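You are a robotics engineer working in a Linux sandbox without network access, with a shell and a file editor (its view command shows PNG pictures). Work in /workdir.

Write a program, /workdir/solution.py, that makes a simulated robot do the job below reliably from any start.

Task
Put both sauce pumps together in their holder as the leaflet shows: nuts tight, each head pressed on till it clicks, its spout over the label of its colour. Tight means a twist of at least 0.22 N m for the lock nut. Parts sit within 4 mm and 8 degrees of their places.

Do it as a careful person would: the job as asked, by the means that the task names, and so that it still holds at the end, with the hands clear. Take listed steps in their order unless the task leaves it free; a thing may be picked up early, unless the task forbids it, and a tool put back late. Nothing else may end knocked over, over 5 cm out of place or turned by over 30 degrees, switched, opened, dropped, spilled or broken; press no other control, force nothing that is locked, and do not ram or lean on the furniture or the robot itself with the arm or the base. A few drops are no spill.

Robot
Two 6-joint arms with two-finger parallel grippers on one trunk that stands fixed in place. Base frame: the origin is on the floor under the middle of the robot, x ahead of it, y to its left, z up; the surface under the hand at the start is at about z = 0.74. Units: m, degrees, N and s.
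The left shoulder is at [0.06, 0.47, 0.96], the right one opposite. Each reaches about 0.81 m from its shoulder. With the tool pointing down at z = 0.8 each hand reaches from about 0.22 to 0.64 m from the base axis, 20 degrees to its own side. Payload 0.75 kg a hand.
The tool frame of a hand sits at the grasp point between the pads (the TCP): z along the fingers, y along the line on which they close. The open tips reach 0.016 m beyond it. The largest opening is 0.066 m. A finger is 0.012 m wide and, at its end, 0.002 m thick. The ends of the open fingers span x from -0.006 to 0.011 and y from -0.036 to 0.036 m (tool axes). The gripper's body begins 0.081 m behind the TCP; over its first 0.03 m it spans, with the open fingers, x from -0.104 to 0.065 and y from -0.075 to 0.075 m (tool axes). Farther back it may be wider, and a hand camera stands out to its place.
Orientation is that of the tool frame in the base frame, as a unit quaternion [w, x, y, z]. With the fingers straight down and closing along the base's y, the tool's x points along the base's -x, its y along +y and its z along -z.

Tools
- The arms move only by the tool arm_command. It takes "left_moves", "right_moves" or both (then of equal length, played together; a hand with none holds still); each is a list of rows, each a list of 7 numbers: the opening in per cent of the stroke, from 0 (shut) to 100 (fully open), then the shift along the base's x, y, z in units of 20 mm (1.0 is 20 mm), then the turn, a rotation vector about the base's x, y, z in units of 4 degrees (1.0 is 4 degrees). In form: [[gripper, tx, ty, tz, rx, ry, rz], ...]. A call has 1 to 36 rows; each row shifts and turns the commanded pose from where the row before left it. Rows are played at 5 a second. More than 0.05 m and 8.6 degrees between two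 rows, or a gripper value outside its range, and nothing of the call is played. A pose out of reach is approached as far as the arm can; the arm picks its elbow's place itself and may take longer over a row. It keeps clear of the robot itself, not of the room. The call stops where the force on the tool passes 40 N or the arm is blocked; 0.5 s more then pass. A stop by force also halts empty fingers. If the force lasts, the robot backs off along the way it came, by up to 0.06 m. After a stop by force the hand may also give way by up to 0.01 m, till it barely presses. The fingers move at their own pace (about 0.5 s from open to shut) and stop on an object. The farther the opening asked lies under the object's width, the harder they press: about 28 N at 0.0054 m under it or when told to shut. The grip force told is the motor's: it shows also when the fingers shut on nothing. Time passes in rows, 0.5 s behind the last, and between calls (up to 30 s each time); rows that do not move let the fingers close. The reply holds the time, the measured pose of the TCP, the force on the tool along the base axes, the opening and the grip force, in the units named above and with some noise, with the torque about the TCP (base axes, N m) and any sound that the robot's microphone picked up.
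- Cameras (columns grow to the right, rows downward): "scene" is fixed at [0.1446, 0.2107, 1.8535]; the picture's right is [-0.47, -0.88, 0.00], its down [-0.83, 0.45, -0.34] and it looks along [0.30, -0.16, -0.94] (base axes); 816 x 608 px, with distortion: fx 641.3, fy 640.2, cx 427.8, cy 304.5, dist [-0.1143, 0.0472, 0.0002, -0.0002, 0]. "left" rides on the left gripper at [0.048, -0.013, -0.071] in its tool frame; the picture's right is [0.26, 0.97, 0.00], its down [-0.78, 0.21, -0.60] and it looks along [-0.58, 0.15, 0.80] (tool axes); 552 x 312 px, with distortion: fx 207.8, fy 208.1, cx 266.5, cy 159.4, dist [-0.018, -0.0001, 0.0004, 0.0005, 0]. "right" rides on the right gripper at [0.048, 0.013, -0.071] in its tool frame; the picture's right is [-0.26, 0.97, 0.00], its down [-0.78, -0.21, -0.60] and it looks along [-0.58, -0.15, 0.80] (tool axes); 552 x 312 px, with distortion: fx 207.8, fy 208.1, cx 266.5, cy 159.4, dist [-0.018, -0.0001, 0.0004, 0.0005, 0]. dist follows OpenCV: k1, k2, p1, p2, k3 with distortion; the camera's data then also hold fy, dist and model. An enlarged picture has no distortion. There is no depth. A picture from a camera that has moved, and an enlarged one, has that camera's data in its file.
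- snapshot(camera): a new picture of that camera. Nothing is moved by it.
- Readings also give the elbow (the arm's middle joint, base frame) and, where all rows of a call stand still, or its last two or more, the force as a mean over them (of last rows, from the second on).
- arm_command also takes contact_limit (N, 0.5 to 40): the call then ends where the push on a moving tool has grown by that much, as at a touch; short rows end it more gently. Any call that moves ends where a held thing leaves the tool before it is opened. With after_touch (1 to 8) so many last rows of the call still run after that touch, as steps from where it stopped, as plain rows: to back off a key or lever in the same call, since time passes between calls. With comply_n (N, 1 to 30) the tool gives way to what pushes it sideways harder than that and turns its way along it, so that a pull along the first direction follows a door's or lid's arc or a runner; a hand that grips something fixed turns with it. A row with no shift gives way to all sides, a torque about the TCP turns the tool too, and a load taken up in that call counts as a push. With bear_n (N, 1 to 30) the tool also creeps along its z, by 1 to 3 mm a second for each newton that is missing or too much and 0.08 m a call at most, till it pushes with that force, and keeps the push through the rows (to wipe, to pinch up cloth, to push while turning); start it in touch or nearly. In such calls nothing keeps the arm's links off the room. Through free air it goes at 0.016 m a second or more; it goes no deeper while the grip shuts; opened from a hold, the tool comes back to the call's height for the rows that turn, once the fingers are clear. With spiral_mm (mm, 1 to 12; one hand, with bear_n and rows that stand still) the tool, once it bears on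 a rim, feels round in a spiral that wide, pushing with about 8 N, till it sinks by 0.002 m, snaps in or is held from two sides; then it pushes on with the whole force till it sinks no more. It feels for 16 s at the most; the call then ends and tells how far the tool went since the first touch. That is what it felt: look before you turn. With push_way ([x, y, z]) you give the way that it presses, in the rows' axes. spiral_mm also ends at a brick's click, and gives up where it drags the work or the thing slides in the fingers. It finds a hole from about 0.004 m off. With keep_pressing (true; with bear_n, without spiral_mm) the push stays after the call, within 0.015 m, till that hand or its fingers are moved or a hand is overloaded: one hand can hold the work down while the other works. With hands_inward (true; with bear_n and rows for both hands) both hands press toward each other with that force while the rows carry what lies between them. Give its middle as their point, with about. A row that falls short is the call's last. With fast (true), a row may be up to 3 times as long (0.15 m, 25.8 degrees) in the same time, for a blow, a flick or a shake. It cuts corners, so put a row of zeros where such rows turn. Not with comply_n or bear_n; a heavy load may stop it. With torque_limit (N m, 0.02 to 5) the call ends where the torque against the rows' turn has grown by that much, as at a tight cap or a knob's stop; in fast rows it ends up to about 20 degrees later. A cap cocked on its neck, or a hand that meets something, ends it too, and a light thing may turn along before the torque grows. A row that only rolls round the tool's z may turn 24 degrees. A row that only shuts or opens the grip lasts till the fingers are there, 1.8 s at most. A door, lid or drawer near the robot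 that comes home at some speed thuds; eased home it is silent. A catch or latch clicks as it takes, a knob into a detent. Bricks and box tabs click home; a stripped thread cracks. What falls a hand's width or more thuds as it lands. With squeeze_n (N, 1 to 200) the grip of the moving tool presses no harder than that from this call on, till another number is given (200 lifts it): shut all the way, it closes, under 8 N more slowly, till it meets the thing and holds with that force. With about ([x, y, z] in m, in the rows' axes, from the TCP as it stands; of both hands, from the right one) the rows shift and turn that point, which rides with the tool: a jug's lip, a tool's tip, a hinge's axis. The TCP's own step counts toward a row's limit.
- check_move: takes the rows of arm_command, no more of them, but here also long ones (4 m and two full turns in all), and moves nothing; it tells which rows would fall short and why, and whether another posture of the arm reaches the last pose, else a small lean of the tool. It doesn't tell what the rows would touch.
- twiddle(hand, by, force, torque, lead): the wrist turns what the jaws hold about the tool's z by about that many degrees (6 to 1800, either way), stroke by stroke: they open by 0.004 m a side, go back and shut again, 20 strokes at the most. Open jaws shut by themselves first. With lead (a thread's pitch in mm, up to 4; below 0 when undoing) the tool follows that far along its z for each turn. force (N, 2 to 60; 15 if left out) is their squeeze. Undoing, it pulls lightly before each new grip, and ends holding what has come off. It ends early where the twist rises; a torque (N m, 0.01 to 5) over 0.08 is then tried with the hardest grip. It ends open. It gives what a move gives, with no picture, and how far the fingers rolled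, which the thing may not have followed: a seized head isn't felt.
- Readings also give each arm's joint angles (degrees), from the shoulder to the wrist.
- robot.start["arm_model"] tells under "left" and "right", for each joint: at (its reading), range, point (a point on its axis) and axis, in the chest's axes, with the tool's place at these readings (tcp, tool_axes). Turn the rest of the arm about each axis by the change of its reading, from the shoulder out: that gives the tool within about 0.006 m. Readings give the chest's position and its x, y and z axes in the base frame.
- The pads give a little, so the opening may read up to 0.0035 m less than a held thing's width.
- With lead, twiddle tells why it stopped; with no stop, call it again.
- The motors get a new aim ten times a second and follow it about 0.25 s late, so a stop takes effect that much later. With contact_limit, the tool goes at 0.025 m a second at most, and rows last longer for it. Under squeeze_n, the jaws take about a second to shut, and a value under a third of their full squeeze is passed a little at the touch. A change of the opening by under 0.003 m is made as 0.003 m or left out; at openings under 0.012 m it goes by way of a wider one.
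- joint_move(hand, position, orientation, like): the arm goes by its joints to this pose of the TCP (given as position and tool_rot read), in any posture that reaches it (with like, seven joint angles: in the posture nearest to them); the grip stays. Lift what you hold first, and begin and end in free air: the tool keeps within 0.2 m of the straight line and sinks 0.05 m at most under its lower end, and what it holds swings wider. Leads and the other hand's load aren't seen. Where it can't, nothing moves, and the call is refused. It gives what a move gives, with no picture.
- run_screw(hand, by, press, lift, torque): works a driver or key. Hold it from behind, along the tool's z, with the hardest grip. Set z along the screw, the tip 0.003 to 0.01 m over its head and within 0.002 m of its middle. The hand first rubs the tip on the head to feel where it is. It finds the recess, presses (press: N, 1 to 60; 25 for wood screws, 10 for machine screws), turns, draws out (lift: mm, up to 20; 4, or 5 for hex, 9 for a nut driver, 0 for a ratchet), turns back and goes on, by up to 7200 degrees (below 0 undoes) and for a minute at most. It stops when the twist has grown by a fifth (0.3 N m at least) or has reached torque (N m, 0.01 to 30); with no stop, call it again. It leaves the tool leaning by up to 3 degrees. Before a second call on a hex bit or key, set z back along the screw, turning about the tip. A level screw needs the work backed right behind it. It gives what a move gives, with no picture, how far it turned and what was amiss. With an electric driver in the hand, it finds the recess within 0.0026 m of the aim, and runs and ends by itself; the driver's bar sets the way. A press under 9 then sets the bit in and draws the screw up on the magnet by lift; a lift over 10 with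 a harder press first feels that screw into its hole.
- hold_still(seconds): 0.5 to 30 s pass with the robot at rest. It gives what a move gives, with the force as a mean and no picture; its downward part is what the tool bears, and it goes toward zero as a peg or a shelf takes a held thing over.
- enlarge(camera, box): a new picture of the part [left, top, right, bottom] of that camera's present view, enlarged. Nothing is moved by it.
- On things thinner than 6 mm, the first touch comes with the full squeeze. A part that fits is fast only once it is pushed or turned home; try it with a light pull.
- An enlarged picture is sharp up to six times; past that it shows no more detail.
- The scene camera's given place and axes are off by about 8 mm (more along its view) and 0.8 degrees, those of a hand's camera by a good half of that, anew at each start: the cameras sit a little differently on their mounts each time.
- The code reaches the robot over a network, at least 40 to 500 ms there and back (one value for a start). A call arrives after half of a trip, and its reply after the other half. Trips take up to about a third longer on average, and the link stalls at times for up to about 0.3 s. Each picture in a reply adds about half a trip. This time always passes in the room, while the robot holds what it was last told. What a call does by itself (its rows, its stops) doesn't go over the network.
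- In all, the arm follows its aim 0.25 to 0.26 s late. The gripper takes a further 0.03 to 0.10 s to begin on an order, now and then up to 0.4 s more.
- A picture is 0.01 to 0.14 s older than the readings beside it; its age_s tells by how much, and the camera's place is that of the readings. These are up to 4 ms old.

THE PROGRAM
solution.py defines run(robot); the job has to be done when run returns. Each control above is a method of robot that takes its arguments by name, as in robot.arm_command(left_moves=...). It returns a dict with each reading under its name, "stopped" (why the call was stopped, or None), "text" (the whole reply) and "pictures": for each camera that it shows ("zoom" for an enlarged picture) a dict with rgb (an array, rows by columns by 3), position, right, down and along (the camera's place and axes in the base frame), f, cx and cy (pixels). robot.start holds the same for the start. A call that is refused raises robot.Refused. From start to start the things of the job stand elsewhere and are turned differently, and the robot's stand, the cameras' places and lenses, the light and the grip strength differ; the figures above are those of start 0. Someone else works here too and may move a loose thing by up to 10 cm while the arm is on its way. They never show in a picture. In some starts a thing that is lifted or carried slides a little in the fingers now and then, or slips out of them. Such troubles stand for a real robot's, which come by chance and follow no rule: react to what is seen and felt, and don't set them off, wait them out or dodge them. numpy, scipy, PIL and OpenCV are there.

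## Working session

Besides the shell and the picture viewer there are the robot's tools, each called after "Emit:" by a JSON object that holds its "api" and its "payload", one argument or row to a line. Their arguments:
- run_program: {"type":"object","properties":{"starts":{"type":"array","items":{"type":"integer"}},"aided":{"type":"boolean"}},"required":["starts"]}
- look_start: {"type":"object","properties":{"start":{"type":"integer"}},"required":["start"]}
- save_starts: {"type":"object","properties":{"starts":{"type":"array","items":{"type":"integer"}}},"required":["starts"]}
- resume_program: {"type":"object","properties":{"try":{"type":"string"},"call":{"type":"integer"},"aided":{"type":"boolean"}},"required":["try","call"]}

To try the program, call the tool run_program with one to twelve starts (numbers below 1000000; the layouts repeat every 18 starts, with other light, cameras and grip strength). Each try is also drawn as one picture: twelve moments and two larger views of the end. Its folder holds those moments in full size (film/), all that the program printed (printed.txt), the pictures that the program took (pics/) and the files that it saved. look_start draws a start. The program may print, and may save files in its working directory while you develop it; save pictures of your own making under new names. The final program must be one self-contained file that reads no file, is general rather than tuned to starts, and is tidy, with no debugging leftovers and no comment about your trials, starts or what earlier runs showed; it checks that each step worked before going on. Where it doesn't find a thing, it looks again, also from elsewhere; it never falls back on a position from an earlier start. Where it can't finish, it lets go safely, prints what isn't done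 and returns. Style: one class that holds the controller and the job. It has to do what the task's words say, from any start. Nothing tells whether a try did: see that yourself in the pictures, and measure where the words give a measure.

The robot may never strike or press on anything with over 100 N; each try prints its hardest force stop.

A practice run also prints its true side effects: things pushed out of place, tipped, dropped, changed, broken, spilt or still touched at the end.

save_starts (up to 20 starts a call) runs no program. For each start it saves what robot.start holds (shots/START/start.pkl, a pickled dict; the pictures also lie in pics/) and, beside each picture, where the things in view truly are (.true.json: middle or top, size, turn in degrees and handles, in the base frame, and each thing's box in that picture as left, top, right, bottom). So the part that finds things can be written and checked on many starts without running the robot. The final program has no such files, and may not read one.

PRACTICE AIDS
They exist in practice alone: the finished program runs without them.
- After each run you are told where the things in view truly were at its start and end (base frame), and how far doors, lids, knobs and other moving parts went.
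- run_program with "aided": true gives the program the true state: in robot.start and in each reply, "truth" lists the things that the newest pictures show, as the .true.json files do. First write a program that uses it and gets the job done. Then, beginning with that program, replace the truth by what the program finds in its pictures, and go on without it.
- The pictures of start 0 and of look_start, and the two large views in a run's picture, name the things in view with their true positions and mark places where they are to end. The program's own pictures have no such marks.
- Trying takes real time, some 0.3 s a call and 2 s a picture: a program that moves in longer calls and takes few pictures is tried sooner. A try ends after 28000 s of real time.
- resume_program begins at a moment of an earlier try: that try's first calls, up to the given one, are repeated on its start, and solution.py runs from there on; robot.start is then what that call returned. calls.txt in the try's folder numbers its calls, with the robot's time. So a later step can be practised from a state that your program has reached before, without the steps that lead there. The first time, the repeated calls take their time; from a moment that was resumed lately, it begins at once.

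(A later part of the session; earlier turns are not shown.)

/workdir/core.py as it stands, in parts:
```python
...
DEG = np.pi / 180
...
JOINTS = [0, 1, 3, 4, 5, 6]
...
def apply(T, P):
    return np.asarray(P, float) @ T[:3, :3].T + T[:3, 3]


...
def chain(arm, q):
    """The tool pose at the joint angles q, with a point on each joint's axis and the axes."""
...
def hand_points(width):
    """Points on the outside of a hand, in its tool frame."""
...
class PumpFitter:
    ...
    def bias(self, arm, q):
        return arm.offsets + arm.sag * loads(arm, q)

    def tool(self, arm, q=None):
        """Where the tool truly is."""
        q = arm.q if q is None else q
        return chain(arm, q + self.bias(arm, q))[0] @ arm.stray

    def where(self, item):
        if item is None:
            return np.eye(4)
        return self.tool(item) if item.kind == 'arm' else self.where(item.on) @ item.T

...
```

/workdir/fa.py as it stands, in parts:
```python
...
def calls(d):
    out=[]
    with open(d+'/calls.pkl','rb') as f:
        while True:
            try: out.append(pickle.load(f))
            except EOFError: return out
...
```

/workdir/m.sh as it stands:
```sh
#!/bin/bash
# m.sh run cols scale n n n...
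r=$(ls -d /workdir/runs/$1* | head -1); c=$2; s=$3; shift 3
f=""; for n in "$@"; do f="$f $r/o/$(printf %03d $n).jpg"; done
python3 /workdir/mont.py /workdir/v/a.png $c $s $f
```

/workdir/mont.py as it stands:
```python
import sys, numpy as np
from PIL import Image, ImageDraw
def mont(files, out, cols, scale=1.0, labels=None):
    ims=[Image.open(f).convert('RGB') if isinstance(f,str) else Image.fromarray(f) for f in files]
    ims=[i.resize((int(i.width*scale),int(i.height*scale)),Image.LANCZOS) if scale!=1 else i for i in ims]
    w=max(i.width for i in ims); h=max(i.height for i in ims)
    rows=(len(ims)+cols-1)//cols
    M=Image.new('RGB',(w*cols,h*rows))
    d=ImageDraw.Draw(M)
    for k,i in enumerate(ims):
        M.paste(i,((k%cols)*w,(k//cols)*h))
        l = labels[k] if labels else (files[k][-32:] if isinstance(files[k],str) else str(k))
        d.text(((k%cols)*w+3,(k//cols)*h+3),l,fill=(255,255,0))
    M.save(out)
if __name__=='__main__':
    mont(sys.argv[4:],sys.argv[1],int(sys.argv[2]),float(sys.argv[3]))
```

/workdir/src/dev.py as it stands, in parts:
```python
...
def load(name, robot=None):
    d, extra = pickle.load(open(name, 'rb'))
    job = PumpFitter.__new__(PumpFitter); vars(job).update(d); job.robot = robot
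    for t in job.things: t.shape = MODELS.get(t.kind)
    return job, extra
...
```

```bash
cd /workdir && cat > fj.py <<'E'
import pickle,sys,glob
d=glob.glob('runs/'+sys.argv[1])[0]; a,b=int(sys.argv[2]),int(sys.argv[3])
f=open(d+'/calls.pkl','rb')
while True:
    try: c=pickle.load(f)
    except EOFError: break
    if a<=c[0]<=b:
        s='left' if 'left_moves' in c[2] else 'right'; r=c[3]
        print(c[0],s[0],'>'.join(c[4][-6:-1]),len(list(c[2].values())[0]) if c[1]=='arm_command' else c[1],r[s+'_position'],r[s+'_joint angles'],r[s+'_grip_width'],r[s+'_force'],(r.get('stopped') or r['text'].split('\n')[0])[:110])
E
python3 fj.py 039_start0 213 219; echo; python3 fj.py 039_start1 99 105; echo; python3 fj.py 039_start6 80 87; echo; python3 fj.py 039_start10 53 58; grep -n "text" runs/039_*/log.txt | cut -c1-250 | head
```

```text
213 r examine>watch>travel>glide>follow 11 [0.4034, -0.4994, 0.8943] [-3.5, 1.0, 0.0, 123.0, -3.2, 47.2, 32.8] 0.066 [1.3, 0.6, -0.6] t: 576.9
215 r examine>watch>travel>glide>follow 11 [0.3906, -0.594, 0.8992] [-25.4, 1.8, 0.0, 121.3, 11.4, 48.3, -37.4] 0.066 [-0.8, 2.4, -1.6] t: 580.6
217 r take>pick>travel>glide>follow 19 [0.4902, -0.562, 0.8366] [-26.1, 26.4, 0.0, 104.8, 42.4, 52.6, -102.8] 0.0408 [3.4, -2.5, -2.7] stopped in row 12 (right hand): the arm was blocked; the commanded pose is now the measured one
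218 l <module>>run>fit_part>back_off>set_grip 3 [0.3234, 0.4, 1.0364] [15.1, -21.3, 0.0, 116.5, -0.3, 77.0, 15.8] 0.066 [-0.3, -0.5, -0.1] t: 588.1
219 r <module>>run>fit_part>back_off>set_grip 3 [0.4895, -0.562, 0.8367] [-26.1, 26.3, 0.0, 104.8, 42.1, 52.6, -102.8] 0.0609 [1.5, -0.7, -2.0] t: 589.7

100 r survey>park>travel>glide>follow 18 [0.333, -0.4005, 1.0384] [16.8, -21.1, 0.0, 116.2, -3.7, 74.8, 20.9] 0.066 [-1.1, 0.3, 0.0] t: 236.0
101 r examine>watch>travel>glide>follow 11 [0.2691, -0.5148, 0.8889] [-11.1, -16.6, 0.0, 142.4, -1.3, 54.4, 30.8] 0.066 [-1.6, 0.5, -0.4] t: 263.4
103 r examine>watch>travel>glide>follow 12 [0.2751, -0.541, 0.8977] [-16.5, -8.9, 0.0, 133.6, -2.3, 64.7, 1.3] 0.066 [2.4, 0.4, 1.3] stopped in row 8 (right hand): the force on the tool passed its limit at 44 N (the readings are from after the
104 l <module>>run>fit_part>back_off>set_grip 3 [0.3317, 0.4012, 1.0424] [16.1, -21.0, 0.0, 115.3, -2.7, 76.3, 16.6] 0.066 [0.9, 0.6, 0.4] t: 267.2
105 r <module>>run>fit_part>back_off>set_grip 3 [0.2749, -0.541, 0.8975] [-16.5, -8.9, 0.0, 133.7, -2.2, 64.6, 1.4] 0.066 [2.3, 0.4, -0.4] t: 268.5

80 r fit_part>take>pick>glide>follow 12 [0.3484, -0.3959, 0.7715] [14.3, 17.3, 0.0, 131.9, 0.3, 31.4, 92.0] 0.0254 [-0.8, -0.2, -1.6] t: 209.9
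82 r pick>shut_on>settle_at>approach>follow 13 [0.3508, -0.3933, 0.7656] [14.7, 18.6, 0.0, 131.5, 0.2, 30.3, 92.3] 0.0254 [0.9, 1.1, -0.8] t: 213.7
83 r pick>shut_on>settle_at>approach>follow 13 [0.3493, -0.3951, 0.7646] [14.6, 18.8, 0.0, 131.4, -0.1, 30.7, 92.5] 0.0254 [-1.7, -0.4, -0.9] t: 217.0
84 r pick>shut_on>settle_at>approach>follow 13 [0.3547, -0.395, 0.7722] [14.3, 17.5, 0.0, 131.3, -0.2, 30.8, 92.9] 0.0235 [-8.8, -3.2, 26.4] t: 220.3
85 r pick>shut_on>settle_at>approach>follow 13 [0.3543, -0.3949, 0.7724] [14.5, 17.4, 0.0, 131.4, -0.5, 30.8, 93.5] 0.0245 [-4.3, -0.1, 9.4] stopped in row 12 (right hand): the force on the tool passed its limit at 41 N (the readings are from after th
86 l <module>>run>fit_part>back_off>set_grip 3 [0.3313, 0.4007, 1.0423] [16.2, -21.2, 0.0, 115.5, -2.6, 76.0, 16.5] 0.066 [0.5, 0.2, -0.2] t: 224.5
87 r <module>>run>fit_part>back_off>set_grip 3 [0.3528, -0.3954, 0.7723] [14.3, 17.3, 0.0, 131.5, -0.1, 31.0, 93.0] 0.0434 [-4.2, -1.1, 10.3] t: 226.0

53 r lift_clear>drop>travel>glide>follow 14 [0.4258, -0.5457, 0.8422] [-15.9, 8.7, 0.0, 127.6, 17.7, 26.8, -49.6] 0.0364 [0.4, 0.6, -0.4] t: 135.6
54 r pick>lift_clear>drop>glide>follow 20 [0.4246, -0.5366, 0.8352] [-26.7, 21.2, 0.0, 114.2, 38.3, 57.5, -75.8] 0.0364 [3.3, -1.7, -1.9] stopped in row 10 (right hand): the arm was blocked; the commanded pose is now the measured one
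55 r take>pick>lift_clear>drop>set_grip 3 [0.424, -0.537, 0.8345] [-26.8, 21.2, 0.0, 114.4, 38.2, 57.4, -76.1] 0.0659 [3.0, -0.7, -1.7] t: 139.9
56 r run>fit_part>take>pick>lift_clear hold_still [0.4238, -0.537, 0.8346] [-26.8, 21.2, 0.0, 114.4, 38.2, 57.4, -76.1] 0.0659 [1.3, -0.3, -0.7] t: 142.2
57 r pick>lift_clear>drop>glide>follow 32 [0.424, -0.5189, 0.8396] [-25.9, 23.5, 0.0, 111.6, 39.6, 64.3, -77.9] 0.0659 [2.6, -1.3, -1.4] stopped in row 6 (right hand): the arm was blocked (forearm on something outside); the commanded pose is now t
58 l <module>>run>fit_part>back_off>set_grip 3 [0.3317, 0.3995, 1.0416] [16.3, -20.9, 0.0, 115.3, -2.5, 76.1, 16.8] 0.0659 [-0.3, 0.2, -1.0] t: 145.4
```

```bash
cd /workdir && python3 mont.py v/a.png 3 .75 shots/0/pics/000_scene.png shots/1/pics/000_scene.png shots/10/pics/000_scene.png shots/5/pics/000_scene.png shots/6/pics/000_scene.png shots/3/pics/000_scene.png; ls runs/039_start1/film | head -20
```

```text
00_0s.png
01_26s.png
02_52s.png
03_100s.png
04_131s.png
05_191s.png
06_263s.png
07_332s.png
08_415s.png
09_496s.png
10_617s.png
11_727s.png
```

View /workdir/v/a.png

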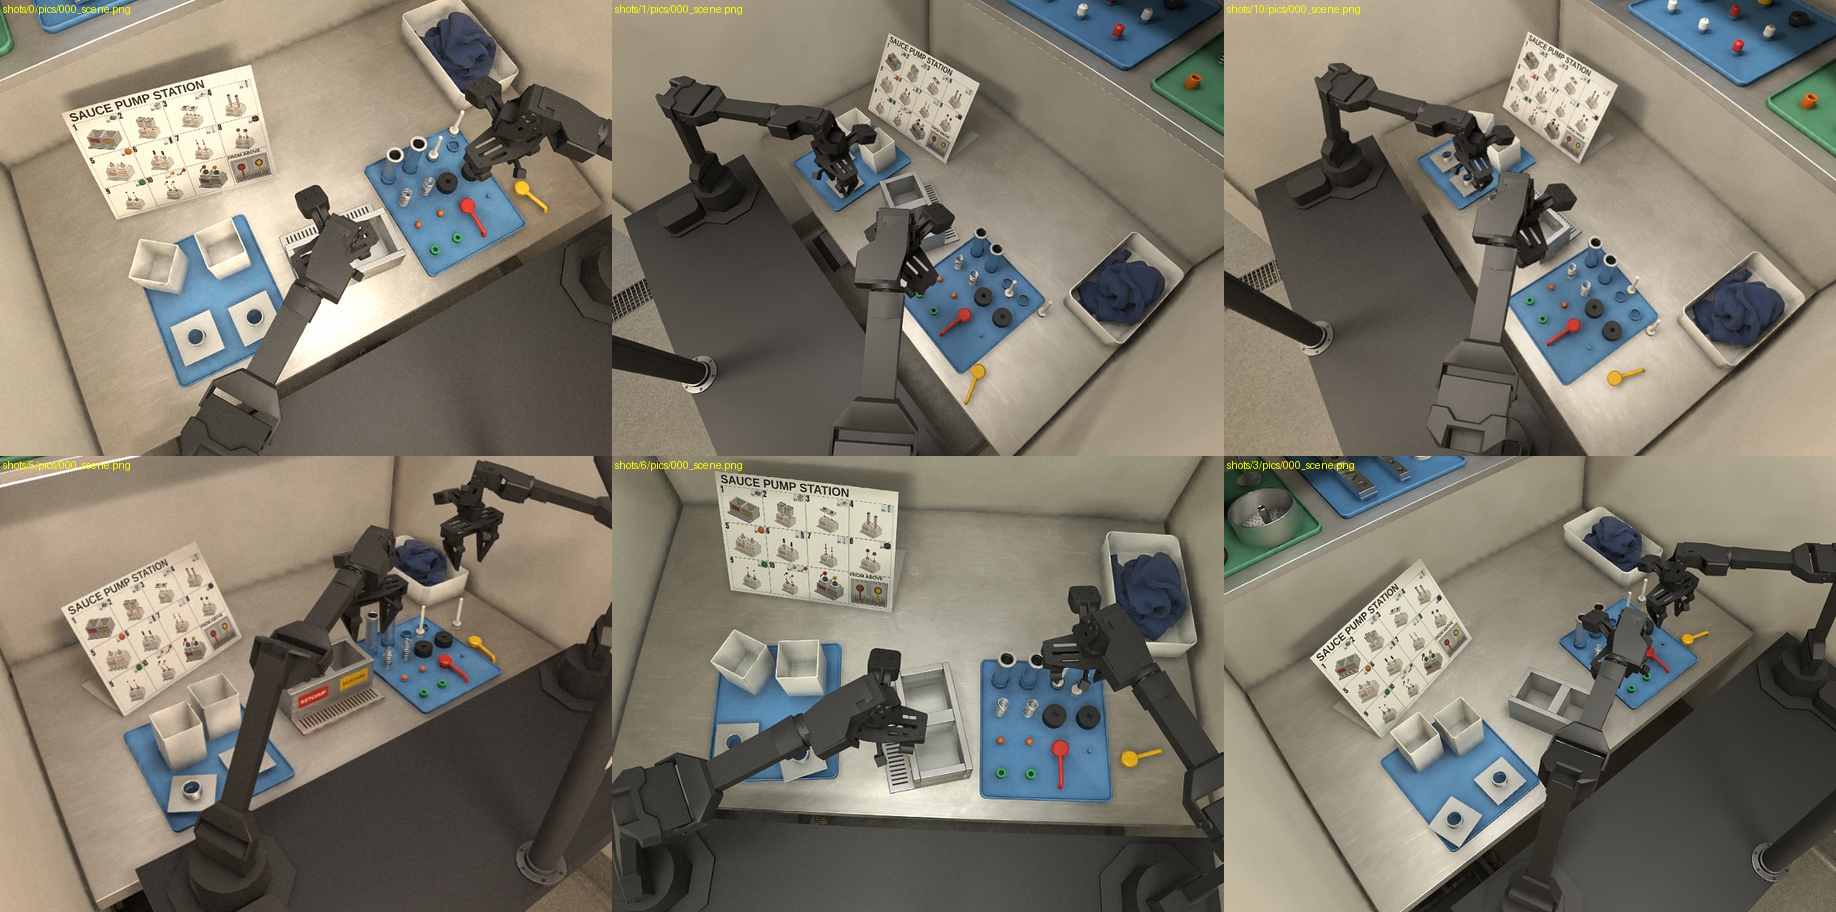

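```bash
cd /workdir && cat > fk.py <<'E'
from core import *
import glob
def calls(p):
    f=open(p,'rb')
    while True:
        try: yield pickle.load(f)
        except EOFError: return
def ext(job,r,s):
    arm=getattr(job,s); q=np.array(r[s+'_joint angles'])[JOINTS]*DEG
    T=job.tool(arm,q); _,pts,_=chain(arm,q+job.bias(arm,q))
    H=apply(T,hand_points(.066))
    return np.round([(H[:,1]*arm.side).max(),apply(T,[0,0,-.2])[1]*arm.side,pts[2][1]*arm.side,T[2,3]],3)
for d,ns in (('039_start0',(215,217)),('039_start1',(101,103)),('039_start10',(53,54,57))):
    job,_=load('runs/%s/found.pkl'%d)
    for c in calls('runs/%s/calls.pkl'%d):
        if c[0] in ns: print(d,c[0],ext(job,c[3],'right').tolist(),bool(c[3].get('stopped')))
for d in sorted(glob.glob('runs/035_*')+glob.glob('runs/039_*')):
    job,_=load(d+'/found.pkl'); out=[]
    for s in ('left','right'):
        L=[(ext(job,c[3],s),c[0],c[4][-5:-3],bool(c[3].get('stopped'))) for c in calls(d+'/calls.pkl') if s+'_moves' in c[2]]
        a=max(L,key=lambda x:x[0][0]); b=max(L,key=lambda x:x[0][1]); out.append('%s hand %.3f %s wrist %.3f %s'%(s[0],a[0][0],a[2],b[0][1],b[2]))
    print(d[5:],'barrel y %.3f'%max(job.where(t)[1,3] for t in job.parts['barrel']),*out)
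E
python3 fk.py
```

```text
039_start0 215 [0.683, 0.606, 0.5, 0.902] False
039_start0 217 [0.698, 0.649, 0.551, 0.837] True
039_start1 101 [0.637, 0.514, 0.464, 0.894] False
039_start1 103 [0.642, 0.547, 0.473, 0.903] True
039_start10 53 [0.639, 0.561, 0.5, 0.846] False
039_start10 54 [0.688, 0.645, 0.546, 0.845] True
039_start10 57 [0.679, 0.646, 0.549, 0.85] True
035_start360 barrel y -0.196 l hand 0.544 ['survey', 'travel'] wrist 0.463 ['survey', 'travel'] r hand 0.617 ['pick', 'travel'] wrist 0.561 ['pick', 'travel']
035_start362 barrel y -0.187 l hand 0.552 ['survey', 'travel'] wrist 0.471 ['pick', 'settle_at'] r hand 0.591 ['fit_part', 'pick'] wrist 0.566 ['fit_part', 'pick']
035_start364 barrel y -0.141 l hand 0.593 ['pick', 'travel'] wrist 0.515 ['pick', 'travel'] r hand 0.584 ['pick', 'travel'] wrist 0.548 ['pick', 'travel']
035_start365 barrel y -0.189 l hand 0.558 ['pick', 'travel'] wrist 0.507 ['pick', 'travel'] r hand 0.582 ['pick', 'travel'] wrist 0.514 ['pick', 'travel']
035_start366 barrel y -0.190 l hand 0.548 ['survey', 'travel'] wrist 0.471 ['survey', 'travel'] r hand 0.567 ['assemble', 'fit_part'] wrist 0.471 ['survey', 'travel']
035_start367 barrel y -0.193 l hand 0.546 ['survey', 'travel'] wrist 0.472 ['survey', 'travel'] r hand 0.622 ['pick', 'travel'] wrist 0.558 ['pick', 'travel']
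035_start368 barrel y -0.189 l hand 0.561 ['lift_clear', 'rise'] wrist 0.471 ['survey', 'travel'] r hand 0.612 ['pick', 'travel'] wrist 0.552 ['pick', 'travel']
035_start369 barrel y -0.186 l hand 0.556 ['survey', 'travel'] wrist 0.475 ['survey', 'travel'] r hand 0.613 ['pick', 'travel'] wrist 0.543 ['pick', 'travel']
035_start373 barrel y -0.246 l hand 0.549 ['survey', 'travel'] wrist 0.472 ['survey', 'travel'] r hand 0.621 ['pick', 'travel'] wrist 0.545 ['pick', 'travel']
035_start374 barrel y -0.185 l hand 0.564 ['pick', 'travel'] wrist 0.500 ['pick', 'settle_at'] r hand 0.582 ['pick', 'travel'] wrist 0.515 ['pick', 'travel']
035_start375 barrel y -0.136 l hand 0.574 ['assemble', 'fit_part'] wrist 0.506 ['assemble', 'fit_part'] r hand 0.551 ['survey', 'travel'] wrist 0.483 ['pick', 'settle_at']
035_start377 barrel y -0.143 l hand 0.597 ['fit_part', 'pick'] wrist 0.526 ['pick', 'travel'] r hand 0.551 ['survey', 'travel'] wrist 0.473 ['survey', 'travel']
039_start0 barrel y -0.196 l hand 0.546 ['survey', 'travel'] wrist 0.465 ['survey', 'travel'] r hand 0.698 ['pick', 'travel'] wrist 0.649 ['pick', 'travel']
039_start1 barrel y -0.143 l hand 0.548 ['survey', 'travel'] wrist 0.473 ['survey', 'travel'] r hand 0.642 ['watch', 'travel'] wrist 0.547 ['watch', 'travel']
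039_start10 barrel y -0.190 l hand 0.549 ['survey', 'travel'] wrist 0.469 ['survey', 'travel'] r hand 0.688 ['lift_clear', 'drop'] wrist 0.646 ['pick', 'lift_clear']
039_start14 barrel y -0.188 l hand 0.550 ['survey', 'travel'] wrist 0.474 ['survey', 'travel'] r hand 0.582 ['survey', 'travel'] wrist 0.501 ['survey', 'travel']
039_start2 barrel y -0.188 l hand 0.643 ['watch', 'travel'] wrist 0.563 ['watch', 'travel'] r hand 0.581 ['survey', 'travel'] wrist 0.500 ['survey', 'travel']
039_start3 barrel y -0.141 l hand 0.548 ['survey', 'travel'] wrist 0.467 ['survey', 'travel'] r hand 0.581 ['survey', 'travel'] wrist 0.501 ['survey', 'travel']
039_start4 barrel y -0.139 l hand 0.695 ['watch', 'travel'] wrist 0.615 ['watch', 'travel'] r hand 0.608 ['watch', 'travel'] wrist 0.546 ['pick', 'travel']
039_start5 barrel y -0.189 l hand 0.549 ['survey', 'travel'] wrist 0.470 ['survey', 'travel'] r hand 0.582 ['survey', 'travel'] wrist 0.502 ['survey', 'travel']
039_start6 barrel y -0.188 l hand 0.580 ['watch', 'travel'] wrist 0.502 ['watch', 'travel'] r hand 0.637 ['watch', 'travel'] wrist 0.599 ['lift_clear', 'drop']
039_start7 barrel y -0.194 l hand 0.610 ['watch', 'travel'] wrist 0.531 ['watch', 'travel'] r hand 0.675 ['take', 'pick'] wrist 0.563 ['take', 'pick']
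039_start8 barrel y -0.191 l hand 0.566 ['watch', 'travel'] wrist 0.486 ['watch', 'travel'] r hand 0.581 ['survey', 'travel'] wrist 0.501 ['survey', 'travel']
039_start9 barrel y -0.186 l hand 0.555 ['survey', 'travel'] wrist 0.481 ['run', 'clear_hands'] r hand 0.610 ['watch', 'travel'] wrist 0.529 ['watch', 'travel']
```

```bash
cd /workdir && sed -n '/^SPILL red/,/^HOLDING/p' runs/039_start6/log.txt | grep -v "^red head \[\|examine \[0.[0-5]\|meeting 0" | cut -c1-150 | head -50; ./m.sh 039_start6 4 .58 76 78 79 81 ; python3 mont.py v/a.png 4 .58 runs/039_start5/o/0{78,80,82}.jpg runs/039_start5/o/108.jpg $(ls runs/039_start6/o/0{75,76,77,78,79,80,81}.jpg 2>/dev/null)
```

```text
SPILL red head [ 365.35 -357.62  843.68] h 0.10
TROUBLE dropped on purpose
  examine [0.68 0.73] [ 356.34 -335.66  761.38] 90 
  examine [0.73 0.67] [ 356.38 -335.01  760.69] 91 
  hold cost 100.0 right
  hold cost 100.0 left
  meeting 18 cost 2.2
  spare hold right 3.3094308855877084 (0.05, 0, 0.018) 0
   look 79 r red head 0.77 n72 s2.7 [-0.5 -0.3  0.6 -1.  -0.1 -0.4] 
      colour 0.92
   look 81 r red head 0.76 n62 s1.5 [ 0.2 -0.   0.1 -0.3  0.  -0. ] 
      colour 0.92
STOP 85 stopped in row 12 (right hand): the force on the tool passed its limit at 41 N (the readings are from after the stop); the commanded pose is n
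TROUBLE the right hand met something
  hold cost 100.0 right
  hold cost 100.0 left
  meeting 7 cost 3.8
  spare hold right 3.386144253715379 (0.05, 0, 0.018) 15
   look 90 r red head 0.80 n58 s1.5 [ 0.9 -1.7  0.5 -0.1 -0.  -0.1] 
      colour 0.91
   look 92 r red head 0.69 n64 s0.9 [ 0.1 -0.2 -0.1 -0.2 -0.1  0. ] 
      colour 0.92
TROUBLE the red head is not where it was
  examine [0.82 0.74] [ 357.96 -335.18  761.18] 91 
  examine [0.7  0.74] [ 358.06 -334.88  760.67] 91 
  hold cost 100.0 right
  hold cost 100.0 left
  meeting 28 cost 2.2
  spare hold right 2.9592840851535294 (0.05, 0, 0.018) 15
      moved red head None
   look 118 r red head 0.79 n79 s3.7 [-0.6  0.8  0.9 -3.4 -0.9 -0.9] 
      colour 0.93
   look 120 r red head 0.79 n73 s2.1 [ 0.  -0.2  0.1 -0.3 -0.1 -0.2] 
      colour 0.92
  shut 0.0086 26.5 [-0.48  0.19 -1.38 -0.11  0.07  0.28]
   look 128 r red head 0.79 n56 s3.1 [-0.4 -1.1  1.6  2.6 -3.1 -3.6] 
  meeting 31 cost 2.3
   look 132 r red head 0.77 n55 s1.6 [ 0.1 -0.2 -0.   0.1  0.2 -0.2] 
   look 135 l red head 0.83 n79 s3.5 [ 4.2 -4.9 -3.9 -1.8 -3.5  0.9] 
   look 137 l red head 0.85 n69 s0.6 [ 0.5 -0.9 -0.4 -0.  -0.   0. ] 
  shut 0.0366 26.9 [-0.31 -0.18  0.05 -0.2  -0.13  0.13]
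   look 146 l red head 0.78 n92 s0.8 [-0.3  0.7 -0.5 -0.5 -0.5 -0. ] 
HOLDING left red head handed [ 0.84 -0.21  0.79  0.07  0.    0.  ]Traceback (most recent call last):
  File "/workdir/mont.py", line 16, in <module>
    mont(sys.argv[4:],sys.argv[1],int(sys.argv[2]),float(sys.argv[3]))
    ~~~~^^^^^^^^^^^^^^^^^^^^^^^^^^^^^^^^^^^^^^^^^^^^^^^^^^^^^^^^^^^^^^
  File "/workdir/mont.py", line 4, in mont
    ims=[Image.open(f).convert('RGB') if isinstance(f,str) else Image.fromarray(f) for f in files]
         ~~~~~~~~~~^^^
    fp = builtins.open(filename, "rb")
FileNotFoundError: [Errno 2] No such file or directory: '/workdir/runs/039_start6/o/078.jpg'
Traceback (most recent call last):
  File "/workdir/mont.py", line 16, in <module>
    mont(sys.argv[4:],sys.argv[1],int(sys.argv[2]),float(sys.argv[3]))
    ~~~~^^^^^^^^^^^^^^^^^^^^^^^^^^^^^^^^^^^^^^^^^^^^^^^^^^^^^^^^^^^^^^
  File "/workdir/mont.py", line 4, in mont
    ims=[Image.open(f).convert('RGB') if isinstance(f,str) else Image.fromarray(f) for f in files]
         ~~~~~~~~~~^^^
FileNotFoundError: [Errno 2] No such file or directory: 'runs/039_start5/o/078.jpg'
```

View /workdir/v/a.png

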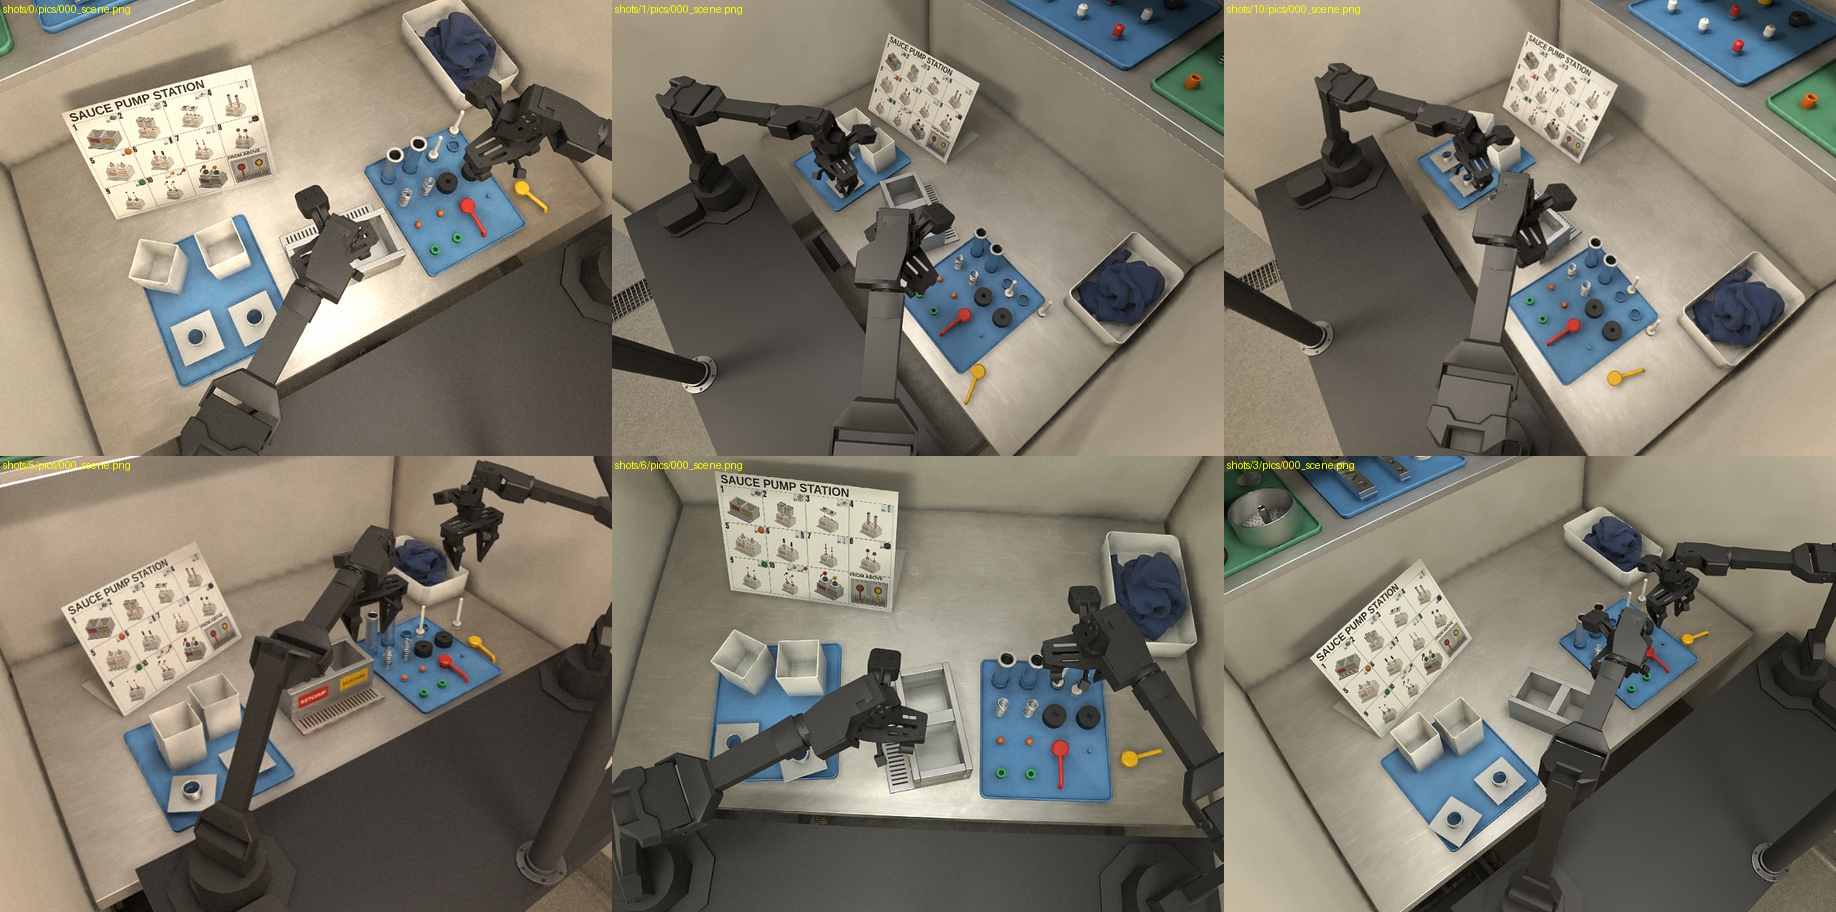

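```bash
cd /workdir && python3 mont.py v/a.png 3 .75 $(ls runs/039_start5/o/0{7,8}*.jpg | head -3) $(ls runs/039_start6/o/0{75,76,77,78,79,80,81,90,92}.jpg 2>/dev/null) 
```

```text
(no output)
```

View /workdir/v/a.png

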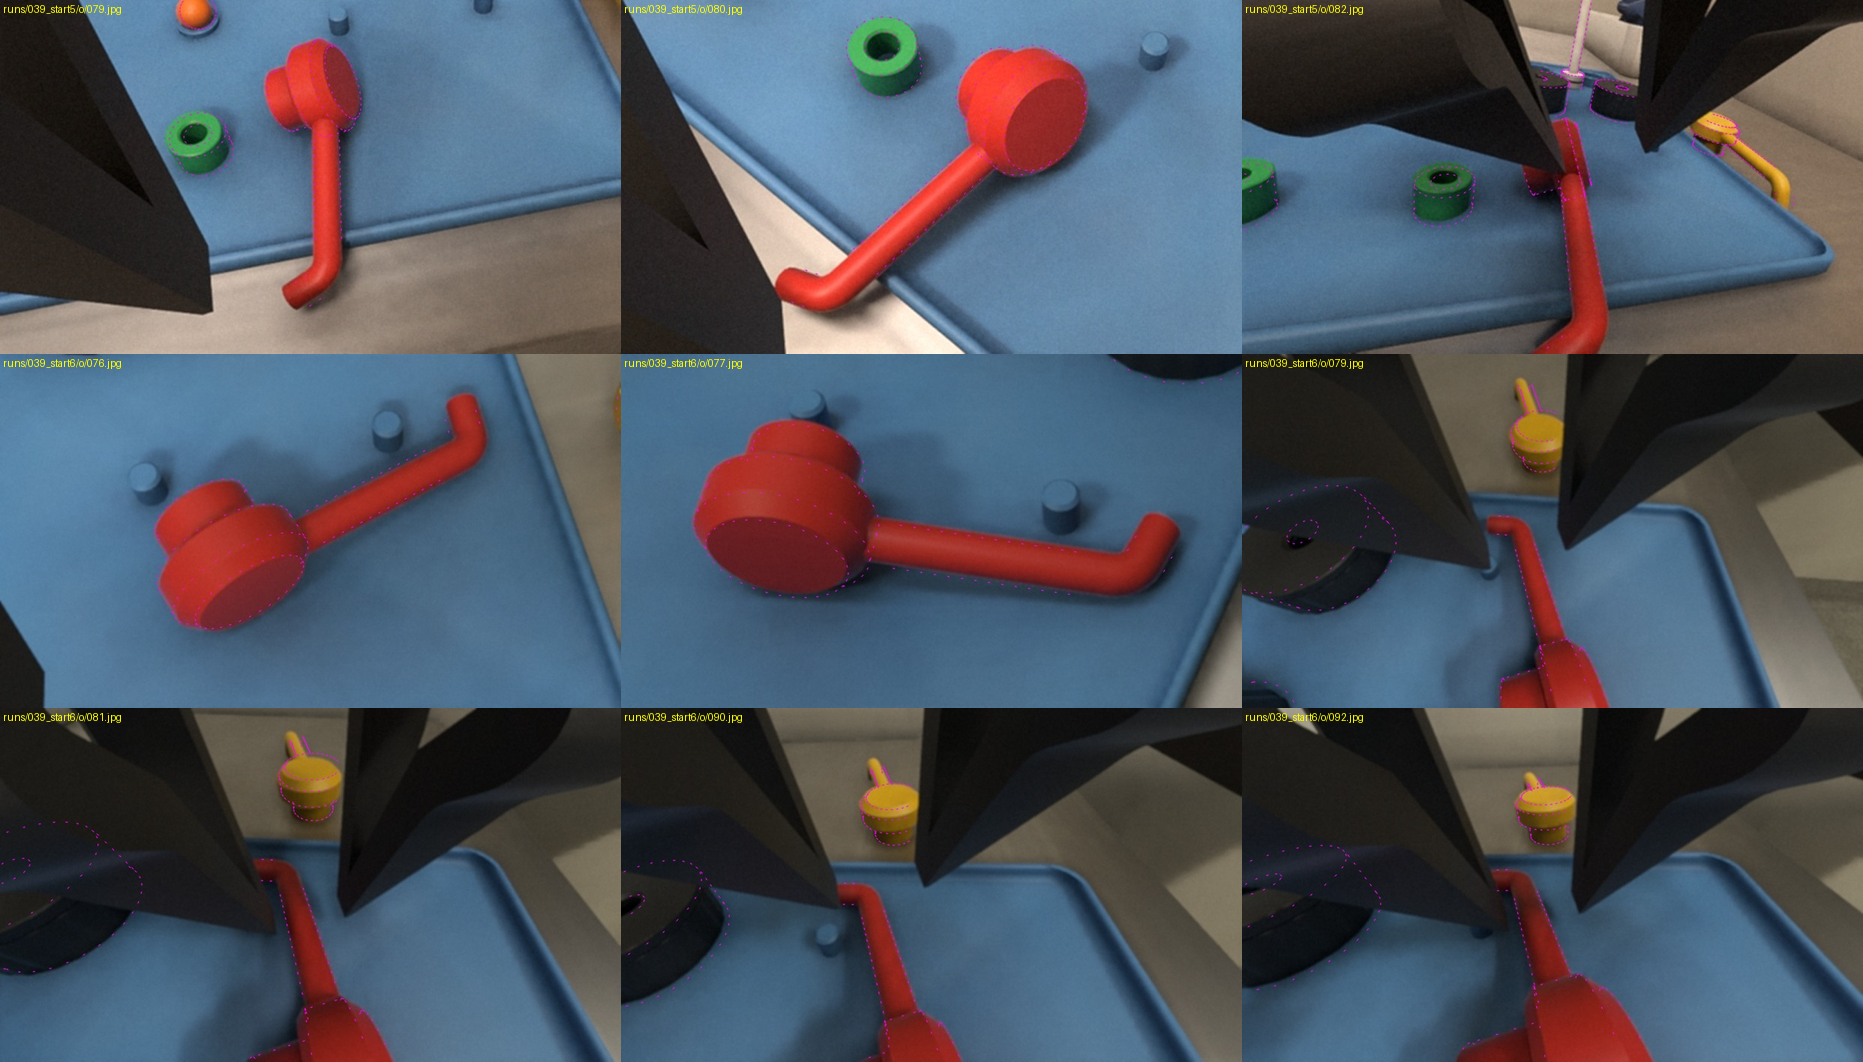

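```bash
cd /workdir && for s in 1 2 5 10 14 4 7; do echo "== $s"; sed -n '/^SPILL spring/,/^\(HOLDING\|FAILED\)/p' runs/039_start$s/log.txt | grep -v "coils\|hold cost\|TROUBLE\|examine \[0.[0-4]" | grep -v "score 0.[0-5]" | uniq -c | cut -c1-150 | head -14; done
```

```text
== 1
      1 SPILL spring [ 502.58 -183.71  830.64] h 0.13
      1 spring [0.56 0.65 0.78 0.58 0.78 0.63 0.77] colour 0.58 score 0.75 [ 555.22 -175.54  758.1 ] False 88
      1 spring [0.51 0.53 0.72 0.33 0.82] colour 0.84 score 0.65 [541.56 -95.62 751.51] False 82
      1 spring [0.56 0.62 0.71 0.68] colour 0.85 score 0.64 [525.13 -89.35 757.41] False 105
      1 spring [0.5  0.51 0.77 0.43 0.8 ] colour 0.93 score 0.65 [528.85 -92.   749.84] False 83
      1   examine [0.78 0.79] [ 555.7  -175.12  756.08] 90 T[-1 3 1 y174 t90 z0.740]
      1   examine [0.77 0.79] [ 549.41 -234.36  756.43] 90 T[-1 3 1 y174 t90 z0.740]
      1 FAILED spring the spring could not be set in
== 2
      1 SPILL spring [ 453.93 -260.8   783.7 ] h 0.09
      1 spring [0.5  0.52 0.25 0.9  0.63 0.44 0.54] colour 0.95 score 0.65 [ 586.7  -363.34  745.09] True 0
      1 spring [0.56 0.8  0.76 0.75 0.42 0.53 0.52] colour 0.62 score 0.72 [ 571.03 -363.34  742.27] False 19
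      1 spring [0.45 0.84 0.75 0.71 0.46 0.54 0.62] colour 0.73 score 0.73 [ 569.8  -358.    743.29] False 19
      1 spring [0.88 0.43 0.53] colour 0.67 score 0.61 [ 412.61 -214.45  742.79] False 3
      1 spring [0.7  0.58 0.57] colour 0.71 score 0.62 [ 430.8  -232.75  742.42] False 13
      1 spring [0.77 0.71 0.61 0.84] colour 0.73 score 0.74 [ 405.63 -210.02  754.37] False 87
      1 spring [0.78 0.66 0.66 0.7 ] colour 0.79 score 0.70 [ 410.33 -214.06  754.33] False 86
      1 spring [0.86 0.52 0.72] colour 0.65 score 0.70 [ 392.31 -193.82  751.55] False 87
      1   examine [0.57 0.4 ] [ 616.7  -363.36  757.1 ] 90 T[-167 130 -0 y-135 t90 z0.740]
      1   examine [0.54 0.46] [ 427.68 -231.03  747.05] 3 T[-7 -3 -20 y-135 t90 z0.740]
      1   examine [0.78 0.79] [ 406.55 -209.13  755.79] 90 T[-8 -3 1 y-135 t90 z0.740]
      1   examine [0.54 0.46] [ 427.68 -231.03  747.05] 3 T[-7 -3 -20 y-135 t90 z0.740]
      1   examine [0.79 0.78] [ 449.74 -250.46  755.76] 90 T[-8 -3 1 y-135 t90 z0.740]
== 5
      1 SPILL spring [ 447.23 -250.49  822.79] h 0.12
      1 spring [0.71 0.65 0.49] colour 0.68 score 0.62 [ 444.36 -216.57  745.04] True 0
      1 spring [0.63 0.67 0.63 0.56] colour 0.53 score 0.62 [ 465.62 -216.98  745.05] True 0
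      1 spring [0.63 0.67 0.62 0.58] colour 0.50 score 0.63 [ 467.49 -215.93  744.98] True 0
      1 spring [0.81 0.58 0.54] colour 0.78 score 0.64 [ 442.06 -219.68  745.79] False 4
      1 spring [0.84 0.6  0.44] colour 0.59 score 0.63 [ 457.96 -213.37  742.86] False 12
      1 spring [0.72 0.83 0.52] colour 0.84 score 0.69 [ 454.57 -222.92  743.65] False 12
      1 spring [0.38 0.54 0.74 0.88 0.6 ] colour 0.88 score 0.69 [ 532.37 -137.92  760.12] False 15
      1 spring [0.69 0.61 0.69 0.72] colour 0.78 score 0.68 [ 492.62 -224.27  758.34] False 89
      1 spring [0.76 0.6  0.6  0.76 0.89] colour 0.69 score 0.75 [ 439.84 -221.43  750.81] False 81
      1 spring [0.41 0.45 0.83 0.54 0.8 ] colour 0.98 score 0.65 [ 472.68 -133.39  748.49] False 100
      1 spring [0.41 0.   0.55 0.6  0.   0.58 0.75 0.  ] colour 0.93 score 0.62 [ 604.27 -272.42  754.3 ] False 91
      1 spring [0.44 0.58 0.59 0.   0.68 0.63 0.53] colour 0.96 score 0.62 [ 603.54 -278.54  758.15] False 87
      1   examine [0.53 0.57] [ 467.49 -215.93  747.98] 0 T[-4 -5 -21 y-96 t90 z0.741]
== 10
      1 SPILL spring [ 424.75 -211.19  818.76] h 0.12
      1 spring [0.7  0.74 0.44] colour 0.49 score 0.61 [ 332.53 -202.85  740.54] False 5
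      1 spring [0.68 0.84 0.89] colour 0.54 score 0.80 [ 351.89 -177.03  759.19] False 88
      1   examine [0.52 0.49] [ 333.34 -201.13  748.29] 2 T[4 -1 -21 y142 t90 z0.743]
      1   examine [0.53 0.6 ] [ 333.41 -201.04  751.29] 2 T[4 -1 -24 y142 t90 z0.743]
      1   examine [0.8  0.78] [ 353.72 -174.62  756.52] 91 T[3 -3 1 y142 t90 z0.743]
      1   examine [0.52 0.49] [ 333.34 -201.13  748.29] 2 T[4 -1 -21 y142 t90 z0.743]
      1   examine [0.53 0.6 ] [ 333.41 -201.04  751.29] 2 T[4 -1 -24 y142 t90 z0.743]
      1   examine [0.8  0.89] [ 317.04 -221.88  756.52] 90 T[3 -3 1 y142 t90 z0.743]
      1 FAILED spring the spring could not be set in
== 14
      1 SPILL spring [ 478.77 -181.54  840.05] h 0.14
      1 spring [0.43 0.71 0.8  0.49] colour 0.98 score 0.61 [ 521.92 -129.    744.89] True 0
      1 spring [0.81 0.71 0.48 0.48] colour 0.98 score 0.62 [ 521.26 -126.45  740.74] False 0
      1 spring [0.55 0.63 0.83 0.4 ] colour 0.98 score 0.60 [ 524.71 -133.9   744.  ] False 5
      1 spring [0.88 0.62 0.45 0.46] colour 0.98 score 0.60 [ 518.59 -124.27  747.17] False 4
      1 spring [0.68 0.65 0.62 0.7 ] colour 0.98 score 0.66 [ 560.04 -133.24  755.1 ] False 89
      1   examine [0.59 0.47] [ 521.92 -129.    744.89] 0 T[5 1 -23 y-79 t90 z0.736]
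      1   examine [0.65 0.51] [ 518.29 -129.43  740.49] 8 T[12 3 -18 y-79 t90 z0.736]
      1   examine [0.85 0.81] [ 501.35 -130.73  752.74] 90 T[-4 -3 -1 y-79 t90 z0.736]
      1   examine [0.59 0.47] [ 521.92 -129.    744.89] 0 T[5 1 -23 y-79 t90 z0.736]
      1   examine [0.65 0.51] [ 518.29 -129.43  740.49] 8 T[12 3 -18 y-79 t90 z0.736]
      1   examine [0.85 0.78] [ 561.23 -120.91  752.93] 90 T[-5 -1 -1 y-79 t90 z0.736]
      1 FAILED spring the spring could not be set in
== 4
      1 SPILL spring [ 521.89 -140.7   842.87] h 0.14
      1 spring [1.   0.96 0.89 1.   0.89] colour 0.88 score 0.96 [571.93   0.41 746.57] False 0
      1 spring [1.   0.99 0.97 1.   0.82] colour 0.89 score 0.99 [568.9   -3.14 755.52] False 1
      1 spring [0.55 0.61 0.51 0.71 0.82 0.61] colour 0.83 score 0.69 [472.02 -40.05 774.77] False 95
      1   examine [0.5  0.38] [499.79 -49.07 763.43] 5 T[74 10 -33 y78 t106 z0.735]
      1   examine [0.54 0.49] [472.02 -40.05 774.77] 95 T[76 9 -12 y78 t106 z0.735]
      1   examine [0.5  0.38] [499.79 -49.07 763.43] 5 T[74 10 -33 y78 t106 z0.735]
      1   examine [0.5  0.48] [528.9  -58.54 770.04] 85 T[76 9 -12 y78 t106 z0.735]
      1 spring [0.83 0.81 0.61 0.7  0.84 0.   0.   0.47 0.57] colour 0.99 score 0.79 [731.99 331.8  755.89] False 16
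      1 spring [1.   0.   0.48 0.   1.   0.   0.  ] colour 0.99 score 0.62 [609.21 547.73 741.34] False 11
      1 spring [0.66 0.74 0.72 0.66 0.72 0.58 0.54 0.61] colour 0.99 score 0.71 [745.95 322.71 759.21] False 15
      1   examine [0.59 0.51] [731.99 331.8  755.89] 16 T[-162 -366 -25 y78 t106 z0.735]
      1   examine [0.51 0.49] [704.43 329.37 770.57] 102 T[-158 -370 -5 y78 t106 z0.735]
      1   examine [0.59 0.51] [731.99 331.8  755.89] 16 T[-162 -366 -25 y78 t106 z0.735]
== 7
      1 SPILL spring [ 459.45 -258.94  829.41] h 0.13
      1 spring [0.   1.   0.   0.56 0.   1.   0.   0.  ] colour 0.88 score 0.64 [495.1  438.42 742.07] False 0
      1 spring [0.   1.   0.74 0.   0.   1.   0.   0.  ] colour 0.89 score 0.68 [494.36 439.17 755.35] False 7
      1 spring [0.77 0.72 0.75 0.9  0.79 0.6  0.83] colour 0.83 score 0.82 [649.26 129.5  755.  ] False 22
      1   examine [0.58 0.52] [624.9  129.84 774.69] 112 T[-192 -320 12 y-90 t0 z0.745]
      1   examine [0.5  0.49] [680.43 129.01 751.96] 68 T[-192 -320 12 y-90 t0 z0.745]
      1 FAILED spring the spring was not found again
```

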